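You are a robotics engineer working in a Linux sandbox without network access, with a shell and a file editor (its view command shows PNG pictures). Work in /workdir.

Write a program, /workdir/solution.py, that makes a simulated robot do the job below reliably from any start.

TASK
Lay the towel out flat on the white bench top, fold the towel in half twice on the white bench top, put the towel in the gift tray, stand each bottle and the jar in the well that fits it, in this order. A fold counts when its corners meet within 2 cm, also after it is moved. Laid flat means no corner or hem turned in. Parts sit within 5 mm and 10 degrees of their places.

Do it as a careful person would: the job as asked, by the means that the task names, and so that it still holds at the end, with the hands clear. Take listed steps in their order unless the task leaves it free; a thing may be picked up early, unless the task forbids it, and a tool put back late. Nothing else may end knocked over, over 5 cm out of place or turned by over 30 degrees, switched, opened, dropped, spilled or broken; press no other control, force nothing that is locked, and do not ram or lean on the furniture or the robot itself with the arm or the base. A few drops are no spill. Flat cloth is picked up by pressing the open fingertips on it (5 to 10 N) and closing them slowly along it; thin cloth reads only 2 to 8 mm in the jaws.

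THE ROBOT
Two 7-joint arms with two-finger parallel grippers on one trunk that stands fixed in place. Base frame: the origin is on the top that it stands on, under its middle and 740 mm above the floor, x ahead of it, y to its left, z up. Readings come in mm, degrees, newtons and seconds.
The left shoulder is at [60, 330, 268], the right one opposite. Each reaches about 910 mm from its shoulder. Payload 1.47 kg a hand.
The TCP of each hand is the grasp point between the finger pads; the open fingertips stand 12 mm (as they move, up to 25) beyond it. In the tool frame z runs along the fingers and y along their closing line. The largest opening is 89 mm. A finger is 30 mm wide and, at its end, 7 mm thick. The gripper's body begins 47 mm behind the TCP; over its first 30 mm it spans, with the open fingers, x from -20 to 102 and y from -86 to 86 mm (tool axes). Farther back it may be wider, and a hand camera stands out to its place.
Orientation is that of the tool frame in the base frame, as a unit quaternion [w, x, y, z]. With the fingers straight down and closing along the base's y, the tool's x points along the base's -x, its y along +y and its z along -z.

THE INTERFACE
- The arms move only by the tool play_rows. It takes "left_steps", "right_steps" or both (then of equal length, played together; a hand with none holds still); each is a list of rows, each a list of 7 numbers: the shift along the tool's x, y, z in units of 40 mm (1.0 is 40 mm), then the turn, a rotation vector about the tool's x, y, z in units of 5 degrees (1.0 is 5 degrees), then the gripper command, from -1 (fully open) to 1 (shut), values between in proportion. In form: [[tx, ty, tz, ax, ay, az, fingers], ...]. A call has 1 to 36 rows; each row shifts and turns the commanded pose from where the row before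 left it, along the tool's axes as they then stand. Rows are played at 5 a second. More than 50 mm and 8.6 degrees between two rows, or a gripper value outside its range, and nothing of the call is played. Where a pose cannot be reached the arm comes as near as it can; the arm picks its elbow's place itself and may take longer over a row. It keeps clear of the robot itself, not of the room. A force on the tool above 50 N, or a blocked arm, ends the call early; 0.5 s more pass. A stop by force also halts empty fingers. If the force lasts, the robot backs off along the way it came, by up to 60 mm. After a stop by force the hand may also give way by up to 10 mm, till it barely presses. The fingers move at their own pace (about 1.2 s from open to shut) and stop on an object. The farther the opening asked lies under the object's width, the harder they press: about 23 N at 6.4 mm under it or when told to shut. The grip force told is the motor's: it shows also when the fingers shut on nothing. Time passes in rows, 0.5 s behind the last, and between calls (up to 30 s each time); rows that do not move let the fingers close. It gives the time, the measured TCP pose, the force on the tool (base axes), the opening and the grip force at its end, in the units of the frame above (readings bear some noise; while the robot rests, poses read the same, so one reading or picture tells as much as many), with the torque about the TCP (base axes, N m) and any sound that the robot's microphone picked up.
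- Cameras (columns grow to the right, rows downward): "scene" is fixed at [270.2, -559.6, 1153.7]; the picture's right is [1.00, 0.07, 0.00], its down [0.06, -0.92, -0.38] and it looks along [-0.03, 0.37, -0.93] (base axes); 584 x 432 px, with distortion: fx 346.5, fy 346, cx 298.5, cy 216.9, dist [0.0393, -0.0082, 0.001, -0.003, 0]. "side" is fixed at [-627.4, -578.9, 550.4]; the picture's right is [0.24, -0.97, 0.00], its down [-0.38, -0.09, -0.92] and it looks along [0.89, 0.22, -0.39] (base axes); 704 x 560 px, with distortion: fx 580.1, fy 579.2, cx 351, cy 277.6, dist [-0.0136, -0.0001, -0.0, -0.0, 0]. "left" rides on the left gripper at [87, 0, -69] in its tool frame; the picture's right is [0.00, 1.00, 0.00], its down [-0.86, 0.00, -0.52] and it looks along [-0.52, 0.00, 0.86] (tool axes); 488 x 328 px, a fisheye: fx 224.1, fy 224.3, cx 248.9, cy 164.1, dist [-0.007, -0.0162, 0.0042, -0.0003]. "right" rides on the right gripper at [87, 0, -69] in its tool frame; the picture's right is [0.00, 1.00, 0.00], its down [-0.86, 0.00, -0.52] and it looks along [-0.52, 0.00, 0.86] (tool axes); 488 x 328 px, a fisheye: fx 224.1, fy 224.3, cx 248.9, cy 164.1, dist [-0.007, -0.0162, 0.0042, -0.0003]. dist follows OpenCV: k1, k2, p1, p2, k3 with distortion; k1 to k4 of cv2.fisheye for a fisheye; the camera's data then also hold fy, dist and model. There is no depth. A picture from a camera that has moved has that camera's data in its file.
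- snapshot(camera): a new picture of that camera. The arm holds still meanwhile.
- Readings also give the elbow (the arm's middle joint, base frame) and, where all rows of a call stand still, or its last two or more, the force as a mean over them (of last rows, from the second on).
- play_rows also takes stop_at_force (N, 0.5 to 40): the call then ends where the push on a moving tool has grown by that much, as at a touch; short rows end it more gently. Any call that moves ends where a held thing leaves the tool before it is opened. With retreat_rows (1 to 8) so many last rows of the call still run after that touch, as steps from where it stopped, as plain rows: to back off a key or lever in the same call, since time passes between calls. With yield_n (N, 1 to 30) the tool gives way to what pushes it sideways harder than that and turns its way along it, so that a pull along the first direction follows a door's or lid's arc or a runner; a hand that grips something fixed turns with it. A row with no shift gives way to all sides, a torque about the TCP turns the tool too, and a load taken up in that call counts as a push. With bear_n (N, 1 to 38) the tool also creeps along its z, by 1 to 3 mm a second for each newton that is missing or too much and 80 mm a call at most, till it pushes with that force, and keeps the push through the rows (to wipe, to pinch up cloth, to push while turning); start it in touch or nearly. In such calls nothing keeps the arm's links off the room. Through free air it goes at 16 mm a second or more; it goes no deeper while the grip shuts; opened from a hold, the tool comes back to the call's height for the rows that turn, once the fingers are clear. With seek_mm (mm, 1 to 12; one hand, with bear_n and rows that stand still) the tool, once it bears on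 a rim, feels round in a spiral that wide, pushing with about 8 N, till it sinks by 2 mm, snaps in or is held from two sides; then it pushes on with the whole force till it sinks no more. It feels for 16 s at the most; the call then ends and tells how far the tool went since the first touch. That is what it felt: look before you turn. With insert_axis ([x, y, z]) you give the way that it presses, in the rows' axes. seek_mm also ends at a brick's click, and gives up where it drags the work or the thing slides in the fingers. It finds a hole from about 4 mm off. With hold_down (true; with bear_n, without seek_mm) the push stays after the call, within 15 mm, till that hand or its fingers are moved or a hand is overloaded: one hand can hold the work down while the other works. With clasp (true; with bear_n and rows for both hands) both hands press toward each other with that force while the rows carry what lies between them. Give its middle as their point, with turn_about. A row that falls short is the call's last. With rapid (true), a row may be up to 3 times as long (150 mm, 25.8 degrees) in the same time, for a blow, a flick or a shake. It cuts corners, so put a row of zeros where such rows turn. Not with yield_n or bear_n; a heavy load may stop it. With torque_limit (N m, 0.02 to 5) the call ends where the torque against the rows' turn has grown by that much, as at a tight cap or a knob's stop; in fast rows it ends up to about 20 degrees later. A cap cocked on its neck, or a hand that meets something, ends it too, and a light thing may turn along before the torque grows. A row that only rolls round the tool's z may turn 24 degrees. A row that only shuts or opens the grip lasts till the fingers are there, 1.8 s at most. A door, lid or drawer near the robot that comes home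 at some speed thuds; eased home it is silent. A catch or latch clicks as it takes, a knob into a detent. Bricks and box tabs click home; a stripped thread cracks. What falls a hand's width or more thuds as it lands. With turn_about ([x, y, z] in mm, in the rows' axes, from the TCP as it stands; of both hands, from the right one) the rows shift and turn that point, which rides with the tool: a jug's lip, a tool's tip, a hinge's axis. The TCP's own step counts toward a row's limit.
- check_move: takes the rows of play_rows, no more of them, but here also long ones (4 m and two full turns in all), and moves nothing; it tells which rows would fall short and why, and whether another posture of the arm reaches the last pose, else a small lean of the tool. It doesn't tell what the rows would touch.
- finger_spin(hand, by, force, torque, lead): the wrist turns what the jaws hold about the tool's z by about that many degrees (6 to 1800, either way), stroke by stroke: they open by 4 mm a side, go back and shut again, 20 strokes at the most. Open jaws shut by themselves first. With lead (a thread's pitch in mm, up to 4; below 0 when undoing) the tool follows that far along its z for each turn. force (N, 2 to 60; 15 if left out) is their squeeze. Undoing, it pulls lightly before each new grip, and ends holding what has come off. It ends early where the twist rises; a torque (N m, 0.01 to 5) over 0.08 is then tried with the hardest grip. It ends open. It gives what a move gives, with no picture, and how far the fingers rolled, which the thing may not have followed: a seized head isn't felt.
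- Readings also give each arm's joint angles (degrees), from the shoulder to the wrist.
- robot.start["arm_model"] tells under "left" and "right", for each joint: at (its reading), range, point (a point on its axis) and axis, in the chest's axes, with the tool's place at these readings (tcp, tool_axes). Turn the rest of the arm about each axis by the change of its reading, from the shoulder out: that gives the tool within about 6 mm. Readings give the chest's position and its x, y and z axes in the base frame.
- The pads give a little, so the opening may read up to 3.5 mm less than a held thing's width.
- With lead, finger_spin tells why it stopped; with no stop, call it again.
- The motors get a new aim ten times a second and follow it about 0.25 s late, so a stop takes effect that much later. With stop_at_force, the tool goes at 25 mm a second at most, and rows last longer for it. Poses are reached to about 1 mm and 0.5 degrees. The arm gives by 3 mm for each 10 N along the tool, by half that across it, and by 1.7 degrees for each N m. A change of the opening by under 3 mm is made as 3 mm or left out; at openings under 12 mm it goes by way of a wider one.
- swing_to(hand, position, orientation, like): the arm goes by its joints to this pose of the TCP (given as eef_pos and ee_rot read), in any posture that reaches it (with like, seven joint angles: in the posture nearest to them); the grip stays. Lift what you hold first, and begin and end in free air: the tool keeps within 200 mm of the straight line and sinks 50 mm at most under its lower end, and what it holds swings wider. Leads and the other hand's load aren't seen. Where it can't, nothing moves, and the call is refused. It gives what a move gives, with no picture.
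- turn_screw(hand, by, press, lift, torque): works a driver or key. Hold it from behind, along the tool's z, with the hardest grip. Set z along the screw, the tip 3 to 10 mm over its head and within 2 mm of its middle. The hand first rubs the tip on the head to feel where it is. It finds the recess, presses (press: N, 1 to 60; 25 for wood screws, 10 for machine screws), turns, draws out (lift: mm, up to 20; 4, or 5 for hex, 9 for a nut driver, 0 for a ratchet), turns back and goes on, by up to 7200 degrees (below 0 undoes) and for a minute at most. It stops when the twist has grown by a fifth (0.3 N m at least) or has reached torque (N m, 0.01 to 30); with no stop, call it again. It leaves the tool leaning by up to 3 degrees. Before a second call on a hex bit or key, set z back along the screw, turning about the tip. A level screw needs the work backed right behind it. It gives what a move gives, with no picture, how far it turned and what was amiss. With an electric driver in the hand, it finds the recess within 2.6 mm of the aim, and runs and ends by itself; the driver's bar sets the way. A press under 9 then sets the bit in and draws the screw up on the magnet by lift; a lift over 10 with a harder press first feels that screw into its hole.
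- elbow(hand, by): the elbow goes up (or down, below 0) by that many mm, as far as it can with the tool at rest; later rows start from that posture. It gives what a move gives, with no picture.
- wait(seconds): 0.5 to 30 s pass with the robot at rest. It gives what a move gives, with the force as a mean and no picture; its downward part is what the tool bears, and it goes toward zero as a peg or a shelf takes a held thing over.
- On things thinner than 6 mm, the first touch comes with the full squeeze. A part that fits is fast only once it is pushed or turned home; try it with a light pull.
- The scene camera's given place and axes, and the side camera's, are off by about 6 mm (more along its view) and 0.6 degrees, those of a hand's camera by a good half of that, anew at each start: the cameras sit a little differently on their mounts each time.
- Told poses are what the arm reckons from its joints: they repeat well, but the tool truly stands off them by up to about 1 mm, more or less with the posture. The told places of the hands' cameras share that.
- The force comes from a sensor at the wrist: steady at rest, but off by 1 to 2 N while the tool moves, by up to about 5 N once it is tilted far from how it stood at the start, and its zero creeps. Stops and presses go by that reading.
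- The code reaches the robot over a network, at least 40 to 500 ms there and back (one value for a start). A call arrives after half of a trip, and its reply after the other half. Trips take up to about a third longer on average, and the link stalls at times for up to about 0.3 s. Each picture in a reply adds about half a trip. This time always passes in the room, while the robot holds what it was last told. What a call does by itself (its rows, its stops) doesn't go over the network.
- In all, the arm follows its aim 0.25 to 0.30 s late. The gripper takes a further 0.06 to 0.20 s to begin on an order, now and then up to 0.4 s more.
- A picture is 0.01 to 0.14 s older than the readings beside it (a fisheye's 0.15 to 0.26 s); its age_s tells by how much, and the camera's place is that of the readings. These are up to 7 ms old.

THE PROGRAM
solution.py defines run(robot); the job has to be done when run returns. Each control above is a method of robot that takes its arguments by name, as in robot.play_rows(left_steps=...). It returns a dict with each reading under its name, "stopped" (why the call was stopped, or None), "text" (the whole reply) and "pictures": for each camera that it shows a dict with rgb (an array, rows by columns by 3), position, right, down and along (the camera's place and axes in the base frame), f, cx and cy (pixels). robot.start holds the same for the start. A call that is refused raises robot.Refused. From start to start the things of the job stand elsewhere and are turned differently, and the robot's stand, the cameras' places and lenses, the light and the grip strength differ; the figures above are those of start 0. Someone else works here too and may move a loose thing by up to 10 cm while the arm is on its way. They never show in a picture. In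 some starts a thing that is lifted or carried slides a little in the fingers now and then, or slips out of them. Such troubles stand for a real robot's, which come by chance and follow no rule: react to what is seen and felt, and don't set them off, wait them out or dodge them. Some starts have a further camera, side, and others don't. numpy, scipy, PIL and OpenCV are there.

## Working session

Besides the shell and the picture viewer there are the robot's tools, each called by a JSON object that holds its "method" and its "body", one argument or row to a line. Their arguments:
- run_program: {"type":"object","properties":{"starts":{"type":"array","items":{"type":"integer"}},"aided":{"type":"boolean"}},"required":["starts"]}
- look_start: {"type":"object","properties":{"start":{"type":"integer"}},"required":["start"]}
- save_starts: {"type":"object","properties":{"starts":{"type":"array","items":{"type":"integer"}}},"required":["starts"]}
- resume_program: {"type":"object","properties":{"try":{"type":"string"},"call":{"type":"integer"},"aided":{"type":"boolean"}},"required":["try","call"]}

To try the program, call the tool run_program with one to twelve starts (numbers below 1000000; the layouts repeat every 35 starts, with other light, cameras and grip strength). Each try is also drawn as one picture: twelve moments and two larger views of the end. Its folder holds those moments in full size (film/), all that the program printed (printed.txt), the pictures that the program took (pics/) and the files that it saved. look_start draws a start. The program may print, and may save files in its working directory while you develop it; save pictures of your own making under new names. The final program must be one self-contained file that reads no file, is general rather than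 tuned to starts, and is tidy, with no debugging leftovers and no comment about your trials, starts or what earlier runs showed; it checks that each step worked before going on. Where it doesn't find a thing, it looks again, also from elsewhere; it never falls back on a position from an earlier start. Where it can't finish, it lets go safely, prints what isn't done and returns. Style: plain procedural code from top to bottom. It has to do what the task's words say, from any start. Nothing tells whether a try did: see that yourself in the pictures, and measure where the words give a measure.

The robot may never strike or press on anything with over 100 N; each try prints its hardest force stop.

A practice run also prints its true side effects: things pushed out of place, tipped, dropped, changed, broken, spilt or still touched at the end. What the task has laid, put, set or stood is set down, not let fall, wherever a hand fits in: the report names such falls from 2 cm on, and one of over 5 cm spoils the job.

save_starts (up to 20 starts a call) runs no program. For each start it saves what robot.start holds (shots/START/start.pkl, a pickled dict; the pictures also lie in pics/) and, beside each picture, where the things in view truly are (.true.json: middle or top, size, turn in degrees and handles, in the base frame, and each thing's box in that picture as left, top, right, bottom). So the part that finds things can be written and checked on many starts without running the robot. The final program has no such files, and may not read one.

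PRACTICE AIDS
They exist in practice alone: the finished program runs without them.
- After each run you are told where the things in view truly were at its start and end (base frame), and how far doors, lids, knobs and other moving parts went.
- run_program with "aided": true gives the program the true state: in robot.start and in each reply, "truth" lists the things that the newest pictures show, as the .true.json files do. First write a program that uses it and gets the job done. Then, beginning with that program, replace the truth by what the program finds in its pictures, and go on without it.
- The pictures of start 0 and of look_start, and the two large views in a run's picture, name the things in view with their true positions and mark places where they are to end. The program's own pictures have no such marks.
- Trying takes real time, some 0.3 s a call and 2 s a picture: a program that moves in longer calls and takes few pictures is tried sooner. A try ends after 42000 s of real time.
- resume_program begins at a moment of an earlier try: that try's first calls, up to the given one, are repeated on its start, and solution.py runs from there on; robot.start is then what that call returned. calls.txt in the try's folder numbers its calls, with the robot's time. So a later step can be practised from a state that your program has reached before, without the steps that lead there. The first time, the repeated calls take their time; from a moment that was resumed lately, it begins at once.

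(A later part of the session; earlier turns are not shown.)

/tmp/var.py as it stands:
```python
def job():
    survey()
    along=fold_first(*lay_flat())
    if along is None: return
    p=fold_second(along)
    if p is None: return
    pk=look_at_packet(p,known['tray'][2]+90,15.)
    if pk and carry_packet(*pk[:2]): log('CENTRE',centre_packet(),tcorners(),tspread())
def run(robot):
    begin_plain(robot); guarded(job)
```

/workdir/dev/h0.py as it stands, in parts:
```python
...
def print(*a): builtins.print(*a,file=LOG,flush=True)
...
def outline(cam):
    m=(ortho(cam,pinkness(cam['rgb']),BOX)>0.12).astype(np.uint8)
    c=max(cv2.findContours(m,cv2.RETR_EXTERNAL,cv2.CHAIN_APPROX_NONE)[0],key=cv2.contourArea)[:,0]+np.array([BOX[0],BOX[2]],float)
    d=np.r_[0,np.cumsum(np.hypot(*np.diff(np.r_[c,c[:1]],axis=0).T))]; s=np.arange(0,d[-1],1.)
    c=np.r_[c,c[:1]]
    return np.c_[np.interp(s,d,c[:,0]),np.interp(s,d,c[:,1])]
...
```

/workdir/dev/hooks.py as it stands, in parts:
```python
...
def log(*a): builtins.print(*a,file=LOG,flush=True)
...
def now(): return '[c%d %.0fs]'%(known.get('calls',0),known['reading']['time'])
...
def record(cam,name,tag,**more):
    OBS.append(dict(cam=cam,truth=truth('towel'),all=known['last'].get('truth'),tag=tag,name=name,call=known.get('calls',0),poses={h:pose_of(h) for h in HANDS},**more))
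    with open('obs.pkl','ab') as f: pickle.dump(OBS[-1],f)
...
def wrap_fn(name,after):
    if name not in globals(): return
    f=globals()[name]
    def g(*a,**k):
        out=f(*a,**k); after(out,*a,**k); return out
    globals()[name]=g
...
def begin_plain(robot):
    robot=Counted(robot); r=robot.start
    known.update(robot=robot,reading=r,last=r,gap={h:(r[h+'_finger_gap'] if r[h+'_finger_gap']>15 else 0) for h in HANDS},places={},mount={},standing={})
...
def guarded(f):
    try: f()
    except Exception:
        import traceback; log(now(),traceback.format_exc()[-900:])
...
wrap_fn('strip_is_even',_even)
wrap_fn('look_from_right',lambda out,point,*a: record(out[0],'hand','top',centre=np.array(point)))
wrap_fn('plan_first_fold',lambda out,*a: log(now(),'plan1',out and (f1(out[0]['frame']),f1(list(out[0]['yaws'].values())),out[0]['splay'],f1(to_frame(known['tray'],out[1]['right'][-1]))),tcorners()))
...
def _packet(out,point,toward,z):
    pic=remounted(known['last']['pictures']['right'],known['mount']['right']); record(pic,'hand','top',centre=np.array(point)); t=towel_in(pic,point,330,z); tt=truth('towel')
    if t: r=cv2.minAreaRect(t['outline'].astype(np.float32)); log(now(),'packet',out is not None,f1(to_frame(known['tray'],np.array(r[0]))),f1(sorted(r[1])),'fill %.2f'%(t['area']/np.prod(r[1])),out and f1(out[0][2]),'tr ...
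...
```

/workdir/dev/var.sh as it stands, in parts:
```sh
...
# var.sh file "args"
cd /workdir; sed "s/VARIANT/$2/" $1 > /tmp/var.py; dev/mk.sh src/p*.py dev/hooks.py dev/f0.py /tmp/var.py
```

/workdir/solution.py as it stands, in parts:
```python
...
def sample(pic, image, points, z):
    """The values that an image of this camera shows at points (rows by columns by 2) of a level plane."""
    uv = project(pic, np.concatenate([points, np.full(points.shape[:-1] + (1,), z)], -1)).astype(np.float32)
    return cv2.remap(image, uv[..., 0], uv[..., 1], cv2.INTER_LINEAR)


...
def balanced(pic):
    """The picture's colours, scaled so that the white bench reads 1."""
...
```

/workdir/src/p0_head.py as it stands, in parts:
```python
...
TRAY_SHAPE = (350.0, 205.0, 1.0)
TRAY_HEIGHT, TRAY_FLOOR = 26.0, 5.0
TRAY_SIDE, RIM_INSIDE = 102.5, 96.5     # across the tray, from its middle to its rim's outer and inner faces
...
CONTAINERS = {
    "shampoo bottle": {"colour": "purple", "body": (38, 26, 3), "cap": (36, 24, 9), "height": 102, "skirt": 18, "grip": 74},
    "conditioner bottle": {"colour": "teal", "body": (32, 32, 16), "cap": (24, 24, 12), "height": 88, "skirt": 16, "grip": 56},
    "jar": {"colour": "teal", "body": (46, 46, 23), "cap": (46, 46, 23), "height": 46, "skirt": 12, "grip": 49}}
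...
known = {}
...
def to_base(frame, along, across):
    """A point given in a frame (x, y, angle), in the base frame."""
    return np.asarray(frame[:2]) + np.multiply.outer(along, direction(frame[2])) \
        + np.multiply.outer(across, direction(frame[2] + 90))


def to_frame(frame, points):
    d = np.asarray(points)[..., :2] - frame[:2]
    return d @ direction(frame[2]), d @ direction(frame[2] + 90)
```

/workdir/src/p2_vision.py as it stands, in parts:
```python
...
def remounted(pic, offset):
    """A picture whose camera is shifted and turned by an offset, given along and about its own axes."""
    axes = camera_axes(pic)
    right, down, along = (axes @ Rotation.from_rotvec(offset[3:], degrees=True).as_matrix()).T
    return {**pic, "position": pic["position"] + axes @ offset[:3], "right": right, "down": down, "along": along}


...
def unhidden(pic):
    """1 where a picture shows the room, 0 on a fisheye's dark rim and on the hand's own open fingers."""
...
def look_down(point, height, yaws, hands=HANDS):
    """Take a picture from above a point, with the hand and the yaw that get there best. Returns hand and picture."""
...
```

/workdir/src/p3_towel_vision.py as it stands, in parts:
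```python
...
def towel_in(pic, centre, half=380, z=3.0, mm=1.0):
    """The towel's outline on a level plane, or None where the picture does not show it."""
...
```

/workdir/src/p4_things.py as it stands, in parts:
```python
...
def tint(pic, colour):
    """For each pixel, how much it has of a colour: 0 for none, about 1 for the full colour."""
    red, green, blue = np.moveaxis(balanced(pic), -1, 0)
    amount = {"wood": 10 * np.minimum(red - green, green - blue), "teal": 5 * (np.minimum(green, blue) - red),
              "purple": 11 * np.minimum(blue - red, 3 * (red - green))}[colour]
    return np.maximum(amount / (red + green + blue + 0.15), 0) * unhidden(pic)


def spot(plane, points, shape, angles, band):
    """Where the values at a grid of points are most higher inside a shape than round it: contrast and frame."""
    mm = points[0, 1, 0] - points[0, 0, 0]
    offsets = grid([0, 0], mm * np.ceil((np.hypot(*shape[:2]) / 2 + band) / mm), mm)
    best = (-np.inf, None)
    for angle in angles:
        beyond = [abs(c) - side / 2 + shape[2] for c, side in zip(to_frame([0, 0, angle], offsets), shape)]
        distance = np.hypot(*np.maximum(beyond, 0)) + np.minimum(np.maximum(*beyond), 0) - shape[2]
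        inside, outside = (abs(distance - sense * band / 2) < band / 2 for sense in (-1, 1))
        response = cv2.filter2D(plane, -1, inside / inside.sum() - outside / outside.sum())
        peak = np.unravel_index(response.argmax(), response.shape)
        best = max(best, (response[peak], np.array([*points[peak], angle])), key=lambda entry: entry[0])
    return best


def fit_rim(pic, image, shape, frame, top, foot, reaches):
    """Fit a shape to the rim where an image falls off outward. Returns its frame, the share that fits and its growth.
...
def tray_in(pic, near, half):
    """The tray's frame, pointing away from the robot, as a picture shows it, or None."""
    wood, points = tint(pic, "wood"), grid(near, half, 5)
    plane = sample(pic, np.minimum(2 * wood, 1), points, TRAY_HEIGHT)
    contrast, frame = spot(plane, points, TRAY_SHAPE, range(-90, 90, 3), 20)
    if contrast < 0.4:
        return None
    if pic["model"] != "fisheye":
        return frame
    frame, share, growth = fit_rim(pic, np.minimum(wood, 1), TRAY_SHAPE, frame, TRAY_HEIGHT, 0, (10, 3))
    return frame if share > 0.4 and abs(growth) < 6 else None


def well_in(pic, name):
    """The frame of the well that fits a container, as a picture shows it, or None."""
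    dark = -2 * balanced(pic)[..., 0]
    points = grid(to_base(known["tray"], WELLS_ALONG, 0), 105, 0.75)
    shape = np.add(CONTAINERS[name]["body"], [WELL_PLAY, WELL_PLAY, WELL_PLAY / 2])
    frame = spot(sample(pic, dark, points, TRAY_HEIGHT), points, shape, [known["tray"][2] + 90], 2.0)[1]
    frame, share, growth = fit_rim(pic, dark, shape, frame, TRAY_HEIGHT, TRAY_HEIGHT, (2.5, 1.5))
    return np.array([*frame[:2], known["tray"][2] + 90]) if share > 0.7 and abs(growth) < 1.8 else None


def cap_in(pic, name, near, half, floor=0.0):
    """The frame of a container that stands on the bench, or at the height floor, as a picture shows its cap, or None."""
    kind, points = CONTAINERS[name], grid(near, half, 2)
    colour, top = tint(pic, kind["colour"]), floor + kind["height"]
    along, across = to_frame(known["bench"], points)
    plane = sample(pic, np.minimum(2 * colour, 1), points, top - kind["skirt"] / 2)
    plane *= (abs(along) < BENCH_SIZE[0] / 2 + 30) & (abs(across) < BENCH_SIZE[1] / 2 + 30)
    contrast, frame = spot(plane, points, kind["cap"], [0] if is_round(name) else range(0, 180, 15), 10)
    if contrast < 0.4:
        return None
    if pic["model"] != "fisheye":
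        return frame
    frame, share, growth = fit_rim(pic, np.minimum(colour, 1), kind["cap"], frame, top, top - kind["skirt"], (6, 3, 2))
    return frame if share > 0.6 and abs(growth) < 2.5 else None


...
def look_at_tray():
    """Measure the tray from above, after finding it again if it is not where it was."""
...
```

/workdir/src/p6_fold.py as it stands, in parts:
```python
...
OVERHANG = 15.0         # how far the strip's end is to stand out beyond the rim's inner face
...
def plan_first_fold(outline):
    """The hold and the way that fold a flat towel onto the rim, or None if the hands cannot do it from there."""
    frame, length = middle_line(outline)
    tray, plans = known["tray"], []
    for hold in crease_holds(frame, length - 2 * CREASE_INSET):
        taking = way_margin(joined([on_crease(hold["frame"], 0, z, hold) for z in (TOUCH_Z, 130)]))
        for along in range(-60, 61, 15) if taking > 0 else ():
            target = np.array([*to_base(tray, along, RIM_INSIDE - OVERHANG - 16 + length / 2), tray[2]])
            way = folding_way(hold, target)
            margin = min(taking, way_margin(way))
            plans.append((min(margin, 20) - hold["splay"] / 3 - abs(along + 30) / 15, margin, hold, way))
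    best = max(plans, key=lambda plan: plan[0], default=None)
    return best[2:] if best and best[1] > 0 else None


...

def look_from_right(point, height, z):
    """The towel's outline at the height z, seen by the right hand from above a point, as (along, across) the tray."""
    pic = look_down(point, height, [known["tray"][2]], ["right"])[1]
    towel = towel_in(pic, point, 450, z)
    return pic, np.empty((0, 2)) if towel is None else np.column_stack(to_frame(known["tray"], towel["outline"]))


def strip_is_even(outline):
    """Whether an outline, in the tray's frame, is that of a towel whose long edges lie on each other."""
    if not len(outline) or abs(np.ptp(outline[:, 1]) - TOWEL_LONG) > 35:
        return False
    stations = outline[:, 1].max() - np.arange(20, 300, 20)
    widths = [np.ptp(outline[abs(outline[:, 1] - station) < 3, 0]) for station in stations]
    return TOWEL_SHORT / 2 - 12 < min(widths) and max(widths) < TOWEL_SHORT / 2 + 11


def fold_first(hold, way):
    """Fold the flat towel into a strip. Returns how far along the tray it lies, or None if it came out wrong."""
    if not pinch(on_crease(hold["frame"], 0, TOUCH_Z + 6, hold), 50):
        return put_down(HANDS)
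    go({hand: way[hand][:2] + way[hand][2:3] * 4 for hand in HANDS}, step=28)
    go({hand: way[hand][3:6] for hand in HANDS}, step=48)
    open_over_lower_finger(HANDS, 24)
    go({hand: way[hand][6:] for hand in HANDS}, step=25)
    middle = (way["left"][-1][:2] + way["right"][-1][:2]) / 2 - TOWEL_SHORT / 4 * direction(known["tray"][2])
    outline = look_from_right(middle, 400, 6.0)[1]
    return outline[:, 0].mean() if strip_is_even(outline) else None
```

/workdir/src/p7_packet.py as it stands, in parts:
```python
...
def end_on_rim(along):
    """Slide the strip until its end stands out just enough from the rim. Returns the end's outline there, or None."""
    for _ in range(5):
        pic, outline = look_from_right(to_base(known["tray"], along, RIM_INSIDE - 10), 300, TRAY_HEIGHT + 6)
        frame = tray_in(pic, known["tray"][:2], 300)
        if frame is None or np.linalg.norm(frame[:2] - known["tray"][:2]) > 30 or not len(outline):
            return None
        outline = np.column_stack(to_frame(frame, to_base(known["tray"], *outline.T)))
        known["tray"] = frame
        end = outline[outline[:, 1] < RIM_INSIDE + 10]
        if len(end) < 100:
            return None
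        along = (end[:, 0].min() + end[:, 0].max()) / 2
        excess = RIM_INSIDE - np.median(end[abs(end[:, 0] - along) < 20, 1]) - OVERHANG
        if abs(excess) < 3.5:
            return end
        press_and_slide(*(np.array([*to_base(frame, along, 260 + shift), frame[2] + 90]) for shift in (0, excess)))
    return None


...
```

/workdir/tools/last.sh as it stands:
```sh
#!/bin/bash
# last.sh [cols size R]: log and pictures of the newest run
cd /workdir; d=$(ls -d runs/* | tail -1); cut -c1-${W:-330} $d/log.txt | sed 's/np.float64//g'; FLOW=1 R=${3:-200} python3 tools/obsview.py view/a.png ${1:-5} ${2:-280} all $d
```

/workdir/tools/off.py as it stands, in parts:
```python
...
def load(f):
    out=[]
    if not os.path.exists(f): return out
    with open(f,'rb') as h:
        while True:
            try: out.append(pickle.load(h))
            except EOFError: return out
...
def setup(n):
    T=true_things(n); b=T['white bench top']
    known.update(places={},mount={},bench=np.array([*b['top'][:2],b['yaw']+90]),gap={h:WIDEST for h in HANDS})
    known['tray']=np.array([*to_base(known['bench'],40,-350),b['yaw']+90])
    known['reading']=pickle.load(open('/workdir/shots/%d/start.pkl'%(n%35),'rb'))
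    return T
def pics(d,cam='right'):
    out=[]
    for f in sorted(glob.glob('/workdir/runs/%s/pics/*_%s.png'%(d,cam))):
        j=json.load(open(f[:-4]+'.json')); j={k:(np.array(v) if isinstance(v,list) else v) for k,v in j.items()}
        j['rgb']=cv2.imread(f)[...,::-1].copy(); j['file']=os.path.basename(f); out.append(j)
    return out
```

{"method": "run_program", "body": {
  "starts": [4],
  "aided": true
}}

```text
start 4: the program ran to its end; ended at 196 s after 77 calls; force stops 0; side effects: none; picture: runs/058_start4/film.png
truly, at the start (base frame, mm): towel middle [363.0, 371.0, 19.0], its own corners [[389.0, 316.0, 3.0], [444.0, 416.0, 3.0], [225.0, 452.0, 3.0], [351.0, 237.0, 4.0]], 33% lying open; white bench top top [320.0, 150.0, 0.0], turned -90.0 degrees; tray top [328.0, -200.0, 5.0], turned -90.0 degrees; round conditioner bottle middle [426.0, -450.0, 44.0], turned 12.0 degrees; small shampoo bottle middle [576.0, -286.0, 51.0], turned 63.0 degrees; small mask jar middle [82.0, -226.0, 23.0], turned -134.0 degrees; gift tray middle [360.0, -200.0, 13.0], turned -90.0 degrees
truly, at the end (base frame, mm): towel middle [320.0, 78.0, 9.0], its own corners [[267.0, 297.0, 3.0], [260.0, 290.0, 3.0], [259.0, -134.0, 24.0], [266.0, -121.0, 8.0]], 51% lying open; white bench top top [320.0, 150.0, 0.0], turned -90.0 degrees; tray top [328.0, -200.0, 5.0], turned -90.0 degrees; round conditioner bottle middle [426.0, -450.0, 44.0], turned 12.0 degrees; small shampoo bottle middle [576.0, -286.0, 51.0], turned 63.0 degrees; small mask jar middle [82.0, -226.0, 23.0], turned -134.0 degrees; gift tray middle [360.0, -200.0, 13.0], turned -90.0 degrees
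```

```bash
cd /workdir; W=230 tools/last.sh 6 240 260
```

```text
[c3 6s] tray [363.8, -197.8, -0.1] ([360.0, -200.0, 13.0], -90.0, 0)
[c15 24s] mount [-1.0, -1.33, 6.68, -0.21, -0.15, -0.15] [[499.8, -193.5], [499.7, -133.7], [499.5, -262.9]]
[c17 26s] tray [361.7, -199.4, -0.0] ([360.0, -200.0, 13.0], -90.0, 0)
[c20 30s] #0 look area 0.34 True ([[389, 316, 3], [444, 416, 3], [225, 452, 3], [351, 237, 4]], 0.33, 87.0)
[c25 44s]  pinch True l [231, 458, 54, -123] gap 3.2/22N F[0, 0, 0]
[c28 57s]  let_go l [400, -30, 34, 0] gap 3.2/22N F[0, 0, 0]
[c32 64s] #1 look area 0.65 True ([[413, 451, 3], [401, 244, 3], [413, -60, 3], [399, 111, 3]], 0.64, 19.0)
[c37 84s]  pinch True l [410, 437, 50, -11] gap 4.4/4N F[0, 0, 0] r [416, -49, 48, 175] gap 4.0/4N F[0, 0, 0]
[c41 90s]  span 498 l [340, 453, 490, -11] gap 4.4/4N F[0, -1, -1] r [340, -52, 490, 175] gap 4.0/4N F[0, 1, 0]
[c43 98s]  let_go l [521, 487, 33, -11] gap 4.0/3N F[0, -1, 0] r [521, -10, 32, 175] gap 3.6/4N F[0, 0, 1]
[c47 108s] #2 look area 0.61 True ([[540, 485, 3], [307, 351, 3], [531, -13, 16], [342, 138, 3]], 0.61, 24.0)
[c52 128s]  pinch True l [322, 348, 49, 79] gap 4.4/22N F[2, -3, 0] r [527, -5, 50, 18] gap 2.9/23N F[-2, 3, 0]
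[c56 135s]  span 396 l [341, 403, 489, 45] gap 4.4/22N F[0, -3, 0] r [342, -2, 490, -14] gap 2.9/21N F[0, 2, -1]
[c58 143s]  let_go l [276, 400, 34, 45] gap 4.4/22N F[0, -1, 0] r [276, 1, 33, -14] gap 2.9/22N F[0, 0, 1]
[c62 150s] #3 look area 0.99 True ([[528, 435, 3], [255, 417, 3], [268, -5, 9], [536, 1, 13]], 0.99, 13.0)
[c62 150s] plan1 ([396.8, 216.0, 1.6], [90.0, -90.0], 0, [38.0, 85.5]) [[166, 634, 3], [-107, 616, 3], [-94, 194, 9], [174, 200, 13]]
[c64 156s] plan1 ([397.0, 213.6, 1.6], [90.0, -90.0], 0, [38.0, 85.5]) [[166, 634, 3], [-107, 616, 3], [-94, 194, 9], [174, 200, 13]]
[c69 178s]  pinch True l [391, 409, 50, 92] gap 4.8/22N F[0, 0, 0] r [402, 19, 50, -89] gap 4.8/21N F[0, 0, 0]
[c75 193s] strip True len 444 w 137..141 [[-95, 496, 3], [-102, 489, 3], [-103, 65, 24], [-96, 78, 8]]
[c77 196s] end None [361.7, -199.4, -0.0] [[-95, 496, 3], [-102, 489, 3], [-103, 65, 24], [-96, 78, 8]]
[c77 196s] FOLD2 [[-95, 496, 3], [-102, 489, 3], [-103, 65, 24], [-96, 78, 8]] 431
```

View /workdir/view/a.png

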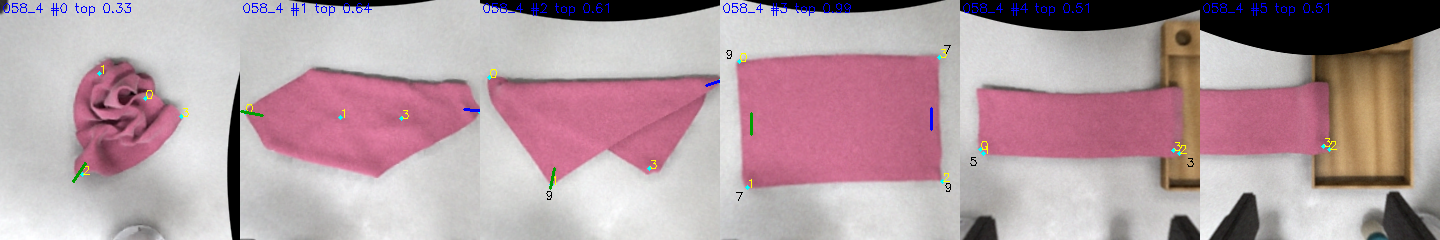

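```bash
cd /workdir && python3 - <<'E'
s=open('src/p6_fold.py').read()
s=s.replace("RIM_INSIDE - OVERHANG - 16 + length / 2","RIM_INSIDE - OVERHANG - 7 + length / 2")
open('src/p6_fold.py','w').write(s)
s=open('src/p4_things.py').read()
s=s.replace('''def well_in(''','''def tray_unmoved(pic):
    """Whether a picture shows the tray about where it was. A small shift is taken over."""
    wood = np.minimum(tint(pic, "wood"), 1)
    frame, share, growth = fit_rim(pic, wood, TRAY_SHAPE, known["tray"], TRAY_HEIGHT, 0, (10, 3))
    if share > 0.35 and abs(growth) < 3:
        known["tray"] = frame
        return True
    return False


def well_in(''')
open('src/p4_things.py','w').write(s)
s=open('src/p7_packet.py').read()
a=s.index('        pic, outline = look_from_right(to_base'); b=s.index('        end = outline[outline[:, 1] < RIM')
s=s[:a]+'''        outline = look_from_right(to_base(known["tray"], along + 30, RIM_INSIDE - 10), 320, TRAY_HEIGHT + 6)
'''+s[b:]
s=s.replace('''np.array([*to_base(frame, along, 260 + shift), frame[2] + 90]) for shift in (0, excess)))''','''np.array([*to_base(known["tray"], along, 240 + shift), known["tray"][2] + 90])
                          for shift in (0, excess)))''')
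open('src/p7_packet.py','w').write(s)
s=open('src/p6_fold.py').read()
a=s.index('def look_from_right'); b=s.index('def strip_is_even')
s=s[:a]+'''def look_from_right(point, height, z):
    """The towel's outline at the height z, seen by the right hand from above a point, as (along, across) the tray."""
    pic = look_down(point, height, [known["tray"][2]], ["right"])[1]
    if to_frame(known["tray"], point)[1] < 150 and not tray_unmoved(pic):
        look_at_tray()
    towel = towel_in(pic, point, 450, z)
    return np.empty((0, 2)) if towel is None else np.column_stack(to_frame(known["tray"], towel["outline"]))


'''+s[b:]
s=s.replace("look_from_right(middle, 400, 6.0)[1]","look_from_right(middle, 400, 6.0)")
open('src/p6_fold.py','w').write(s)
s=open('dev/hooks.py').read()
s=s.replace("record(out[0],'hand','top',centre=np.array(point))","record(lastpic(),'hand','top',centre=np.array(point))")
s=s.replace("pic=remounted(known['last']['pictures']['right'],known['mount']['right']);","pic=lastpic();")
s+='''def lastpic(): return remounted(known['last']['pictures']['right'],known['mount']['right'])
wrap_fn('survey',lambda out: open('known.txt','w').write(repr(dict(tray=known['tray'].tolist(),bench=known['bench'].tolist(),mount=known['mount']['right'].tolist(),wells={k:[float(x) for x in v] for k,v in known['wells'].items()}))))
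wrap_fn('tray_unmoved',lambda out,pic: out or log(now(),'TRAY MOVED?'))
def restore(robot,K):
    begin_plain(robot); known.update(tray=np.array(K['tray']),bench=np.array(K['bench']),mount={'right':np.array(K['mount'])},wells=K['wells']); open('known.txt','w').write(repr(K))
'''
open('dev/hooks.py','w').write(s)
open('runs/058_start4/known.txt','w').write(repr(dict(tray=[361.7,-199.4,0.],bench=[321.7,150.6,0],mount=[-1.0,-1.33,6.68,-0.21,-0.15,-0.15],wells={'shampoo bottle':[138.1,5.9],'conditioner bottle':[138,65.7],'jar':[137.8,-63.5]})))
E
cat > dev/res.sh <<'E'
#!/bin/bash
# res.sh rundir 'python statements' [extra dev files]
cd /workdir; r=$1; s=$2; shift 2
{ echo "def job():"; echo "$s" | sed 's/^/    /'; echo "def run(robot):"; echo "    restore(robot,$(cat runs/$r/known.txt)); guarded(job)"; } > /tmp/var.py
dev/mk.sh src/p*.py dev/hooks.py dev/f0.py "$@" /tmp/var.py
E
chmod +x dev/res.sh; cat > /tmp/v.py <<'E'
exec(open('/workdir/tools/off.py').read())
setup(4); known['tray']=np.array([361.7,-199.4,0]); O=load('/workdir/runs/058_start4/obs.pkl')
for k in (4,5):
    pic=O[k]['cam']; print(fit_rim(pic, np.minimum(tint(pic,'wood'),1), TRAY_SHAPE, known["tray"], TRAY_HEIGHT, 0, (10, 3)))
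E
python3 /tmp/v.py; dev/res.sh 058_start4 "p=fold_second(-32)
pk=look_at_packet(p,known['tray'][2]+90,15.)
if pk and carry_packet(*pk[:2]): log('CENTRE',centre_packet(),tcorners(),tspread())"
```

```text
(array([ 361.8, -194.7,   -0.2]), np.float64(0.41118124436429215), np.float64(-4.3173685011239815))
(array([ 359.9, -198.8,    0.1]), np.float64(0.3931469792605951), np.float64(-1.1159278030728463))
```

{"method": "resume_program", "body": {
  "try": "058_start4",
  "call": 77,
  "aided": true
}}

```text
start 4: the program ran to its end; ended at 270 s after 40 calls; force stops 0; side effects: none; picture: runs/059_start4/film.png
truly, at the start (base frame, mm): towel middle [363.0, 371.0, 19.0], its own corners [[389.0, 316.0, 3.0], [444.0, 416.0, 3.0], [225.0, 452.0, 3.0], [351.0, 237.0, 4.0]], 33% lying open; white bench top top [320.0, 150.0, 0.0], turned -90.0 degrees; tray top [328.0, -200.0, 5.0], turned -90.0 degrees; round conditioner bottle middle [426.0, -450.0, 44.0], turned 12.0 degrees; small shampoo bottle middle [576.0, -286.0, 51.0], turned 63.0 degrees; small mask jar middle [82.0, -226.0, 23.0], turned -134.0 degrees; gift tray middle [360.0, -200.0, 13.0], turned -90.0 degrees
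truly, at the end (base frame, mm): towel middle [321.0, 83.0, 9.0], its own corners [[267.0, 297.0, 3.0], [260.0, 290.0, 3.0], [258.0, -114.0, 48.0], [264.0, -117.0, 30.0]], 49% lying open; white bench top top [320.0, 150.0, 0.0], turned -90.0 degrees; tray top [328.0, -200.0, 5.0], turned -90.0 degrees; round conditioner bottle middle [426.0, -450.0, 44.0], turned 12.0 degrees; small shampoo bottle middle [576.0, -286.0, 51.0], turned 63.0 degrees; small mask jar middle [82.0, -226.0, 23.0], turned -134.0 degrees; gift tray middle [360.0, -200.0, 13.0], turned -90.0 degrees
```

```bash
cd /workdir; W=230 tools/last.sh 6 240 200
```

```text
[c8 209s]  slide [-0.0, 14.3, 0.0] [[-93, 495, 3], [-100, 488, 3], [-103, 84, 46], [-96, 81, 29]]
[c16 224s]  slide [0.0, -4.3, 0.0] [[-93, 496, 3], [-100, 489, 3], [-103, 85, 46], [-97, 82, 29]]
[c24 240s]  slide [0.0, -4.2, 0.0] [[-98, 496, 3], [-105, 489, 3], [-107, 85, 46], [-101, 82, 29]]
[c32 255s]  slide [0.0, -4.2, 0.0] [[-97, 496, 3], [-104, 489, 3], [-107, 85, 47], [-101, 82, 30]]
[c40 270s]  slide [0.0, -4.5, 0.0] [[-97, 495, 3], [-104, 488, 3], [-107, 84, 48], [-101, 81, 30]]
[c40 270s] end None [365.3, -197.8, 0.1] [[-97, 495, 3], [-104, 488, 3], [-107, 84, 48], [-101, 81, 30]]
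[c40 270s] FOLD2 [[-97, 495, 3], [-104, 488, 3], [-107, 84, 48], [-101, 81, 30]] 414
[c40 270s] Traceback (most recent call last):
  File "solution.py", line 1567, in guarded
    try: f()
         ~^^
  File "solution.py", line 1653, in job
    pk=look_at_packet(p,known['tray'][2]+90,15.)
  File "solution.py", line 1528, in g
    out=f(*a,**k); after(out,*a,**k); return out
  File "solution.py", line 1234, in look_at_packet
    pic = look_down(point, 330, [toward + turn for turn in (90, -90)], ["right"])[1]
          ~~~~~~~~~^^^^^^^^^^^^^^^^^^^^^^^^^^^^^^^^^^^^^^^^^^^^^^^^^^^^^^^^^^^^^^
  File "solution.py", line 377, in look_down
    over = point + back * unit(np.array([380.0, 0.0]) - point)
                               ~~~~~~~~~~~~~~~~~~~~~~~^~~~~~~
TypeError: unsupported operand type(s) for -: 'float' and 'NoneType'
```

View /workdir/view/a.png

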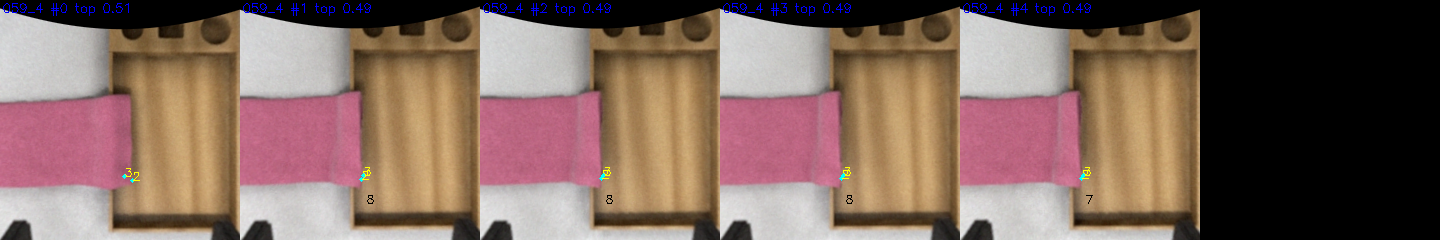

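```bash
cd /workdir && for d in runs/05[3-9]*; do echo $d $(stat -c %y $d/solution.py | cut -c12-19) $(stat -c %y $d/log.txt | cut -c12-19) $(stat -c %y $d/film.png | cut -c12-19) $(tail -1 $d/calls.txt); done; uptime; cat > /tmp/v.py <<'E'
exec(open('/workdir/tools/off.py').read())
setup(4); K=eval(open('/workdir/runs/058_start4/known.txt').read()); P=[remounted(p,np.array(K['mount'])) for p in pics('058_start4')]
pic=P[8]; print(pic['file'],pic['position']); rgb=balanced(pic); w=tint(pic,'wood')
for name,a,c in (('near',-175-np.arange(-12,8,2.),0),('far',175+np.arange(-12,8,2.),30),('left',-60,102.5+np.arange(-12,8,2.)),('right',-60,-102.5-np.arange(-12,8,2.))):
    pts=to_base(known['tray'],a+0*np.asarray(c),c+0*np.asarray(a))[None]
    print(name,np.int32(100*sample(pic,w,pts,26.))[0],'R',np.int32(100*sample(pic,rgb,pts,26.))[0,:,0],'B',np.int32(100*sample(pic,rgb,pts,26.))[0,:,2])
E
python3 /tmp/v.py
```

```text
runs/053_start27 10:19:07 10:20:45 00:00:00 117 285.4 s snapshot
runs/054_start27 10:22:25 10:23:10 00:00:00 121 295.1 s snapshot
runs/055_start4 10:32:48 10:34:37 00:00:00 39 60.2 s snapshot
runs/056_start4 10:35:37 10:37:46 00:00:00 46 74.4 s check_move
runs/057_start4 10:38:30 10:43:37 00:00:00 85 144.5 s snapshot
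runs/058_start4 10:46:25 11:00:58 00:00:00 77 195.6 s snapshot
runs/059_start4 11:03:21 11:20:04 00:00:00 117 269.6 s play_rows
 11:20:57 up 13:17,  0 users,  load average: 0.01, 0.02, 0.00
021_right.png [ 384.2 -197.4  333.6]
near [128 134  99  66  43  20   7   1   0   0] R [34 36 52 71 84 91 96 94 93 93] B [11 12 26 45 63 79 90 93 92 92]
far [78 81 80 77 81 69 45 24  4  3] R [77 75 74 74 71 66 58 53 54 60] B [42 40 40 40 38 39 40 43 49 58]
left [ 79 112 123  91  68  57  40  16   5   1] R [50 38 40 59 81 84 82 80 79 80] B [28 16 15 30 49 54 62 71 75 78]
right [ 96 109  92  71  63  46  19   6   1   3] R [53 52 61 78 84 81 75 70 70 73] B [25 21 28 44 51 58 64 66 68 70]
```

```bash
cd /workdir && python3 - <<'E'
s=open('src/p4_things.py').read()
a=s.index('    amount = {"wood"'); b=s.index('def spot')
s=s[:a]+'''    amount = {"wood": 6 * np.minimum(red - green, green - blue), "teal": 4.5 * (np.minimum(green, blue) - red),
              "purple": 6 * np.minimum(blue - red, 3 * (red - green))}[colour]
    return np.maximum(amount, 0) * unhidden(pic)


'''+s[b:]
s=s.replace("np.minimum(wood, 1), TRAY_SHAPE, frame","wood, TRAY_SHAPE, frame").replace('np.minimum(colour, 1), kind["cap"], frame','colour, kind["cap"], frame')
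a=s.index('def tray_unmoved'); b=s.index('def well_in')
s=s[:a]+'''def tray_unmoved(pic):
    frame, share, _ = fit_rim(pic, tint(pic, "wood"), TRAY_SHAPE, known["tray"], TRAY_HEIGHT, 0, (10, 3))
    along, across = to_frame(known["tray"], frame)
    return share > 0.3 and abs(along) < 6 and abs(across) < 2.5 and abs(frame[2] - known["tray"][2]) < 1.5


'''+s[b:]
open('src/p4_things.py','w').write(s)
s=open('src/p7_packet.py').read()
s=s.replace('''        if abs(excess) < 3.5:
            return end
''','''        if excess < 4:
            return end if excess > -9 else None
''').replace("for shift in (0, excess)))","for shift in (0, 0.7 * excess + 1)))")
open('src/p7_packet.py','w').write(s)
E
cat > /tmp/v.py <<'E'
exec(open('/workdir/tools/off.py').read())
TN={"shampoo bottle":'small shampoo bottle',"conditioner bottle":'round conditioner bottle',"jar":'small mask jar'}
T=setup(4); M=np.array([-1.99,-0.69,6.01,-0.15,0.06,-0.16]); P=[remounted(p,M) for p in pics('057_start4')]
for p in P[8:10]: print(fit_rim(p,tint(p,'wood'),TRAY_SHAPE,known['tray'],26,0,(10,3)))
for p,k in zip(P[10:13],CONTAINERS): print(cap_in(p,k,T[TN[k]]['centre'][:2],100),T[TN[k]]['centre'])
for o in load('/workdir/runs/059_start4/obs.pkl')[:2]: print(fit_rim(o['cam'],tint(o['cam'],'wood'),TRAY_SHAPE,known['tray'],26,0,(10,3)))
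E
python3 /tmp/v.py; python3 /tmp/t4.py 2>&1 | head -5 | grep -v fit;  dev/res.sh 058_start4 "p=fold_second(-32)
pk=look_at_packet(p,known['tray'][2]+90,15.)
if pk and carry_packet(*pk[:2]): log('CENTRE',centre_packet(),tcorners(),tspread())"
```

```text
(array([ 360.2, -199.1,    0.1]), np.float64(0.9612263300270514), np.float64(-0.25894181717309533))
(array([ 360.8, -199.2,    0.1]), np.float64(0.9134355275022543), np.float64(-0.0760036181264601))
[ 576.2 -284.7   62.5] [576.0, -286.0, 51.0]
[ 426.4 -449.8   -0.1] [426.0, -450.0, 44.0]
[  81.5 -225.5    0.1] [82.0, -226.0, 23.0]
(array([ 359.8, -198. ,    0.1]), np.float64(0.46798917944093776), np.float64(-0.7604325171759513))
(array([ 359.9, -198.3,    0.2]), np.float64(0.45536519386834984), np.float64(-0.8565408080104583))
7 [20 21 59 18] 1.2s
8 [10 35 11 11] 0.9s
12 [ 10 999   5   7] 1.5s
0 tray None
Traceback (most recent call last):
```

{"method": "resume_program", "body": {
  "try": "058_start4",
  "call": 77,
  "aided": true
}}

```text
start 4: the program ran to its end; ended at 303 s after 51 calls; force stops 0; side effects: none; picture: runs/060_start4/film.png
truly, at the start (base frame, mm): towel middle [363.0, 371.0, 19.0], its own corners [[389.0, 316.0, 3.0], [444.0, 416.0, 3.0], [225.0, 452.0, 3.0], [351.0, 237.0, 4.0]], 33% lying open; white bench top top [320.0, 150.0, 0.0], turned -90.0 degrees; tray top [328.0, -200.0, 5.0], turned -90.0 degrees; round conditioner bottle middle [426.0, -450.0, 44.0], turned 12.0 degrees; small shampoo bottle middle [576.0, -286.0, 51.0], turned 63.0 degrees; small mask jar middle [82.0, -226.0, 23.0], turned -134.0 degrees; gift tray middle [360.0, -200.0, 13.0], turned -90.0 degrees
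truly, at the end (base frame, mm): towel middle [332.0, -201.0, 18.0], its own corners [[388.0, -142.0, 9.0], [409.0, -134.0, 8.0], [435.0, -138.0, 12.0], [430.0, -146.0, 35.0]], 26% lying open; white bench top top [320.0, 150.0, 0.0], turned -90.0 degrees; tray top [328.0, -200.0, 5.0], turned -90.0 degrees; round conditioner bottle middle [426.0, -450.0, 44.0], turned 12.0 degrees; small shampoo bottle middle [576.0, -286.0, 51.0], turned 63.0 degrees; small mask jar middle [82.0, -226.0, 23.0], turned -134.0 degrees; gift tray middle [360.0, -200.0, 13.0], turned -90.0 degrees
```

```bash
cd /workdir; W=230 tools/last.sh 6 240 200
```

```text
[c8 209s]  slide [0.0, 10.1, 0.0] [[-95, 496, 3], [-102, 489, 3], [-105, 73, 37], [-99, 77, 19]]
[c16 224s]  slide [0.0, 5.9, 0.0] [[-95, 496, 3], [-102, 489, 3], [-105, 83, 45], [-98, 81, 27]]
[c18 227s] end [-107.0, 85.7] [361.7, -199.4, 0.0] [[-95, 496, 3], [-102, 489, 3], [-105, 83, 45], [-98, 81, 27]]
[c23 238s] take_end True r [326, -120, 52, 0] gap 4.8/22N F[0, 0, 0] [[-95, 496, 3], [-102, 489, 3], [-102, 97, 54], [-97, 88, 37]]
[c23 238s] landing [401.5, 20.0]
[c30 252s] FOLD2 [[-100, 405, 3], [-107, 398, 4], [-99, 406, 14], [-92, 397, 29]] 15
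[c32 254s] packet True [-34.2, 300.0] [145.9, 218.5] fill 0.93 89.3 true [-38.7, 300.4] 15
[c36 268s] gather True r [328, 170, 40, 89] gap 19.9/21N F[0, -1, 7] 18
[c41 285s] CARRY True [[24, 61, 8], [40, 62, 8], [69, 64, 9], [64, 58, 34]] 45
[c43 288s] packet True [-39.2, 6.8] [149.1, 212.3] fill 0.90 1.0 true [-34.7, 5.4] 45
[c49 300s]  slide [7.2, -6.8, -1.0] [[26, 57, 9], [47, 65, 8], [73, 61, 12], [68, 53, 35]]
[c51 303s] packet True [-31.4, -1.3] [146.8, 213.1] fill 0.93 2.2 true [-29.7, -1.6] 47
CENTRE True [[26, 57, 9], [47, 65, 8], [73, 61, 12], [68, 53, 35]] 47
```

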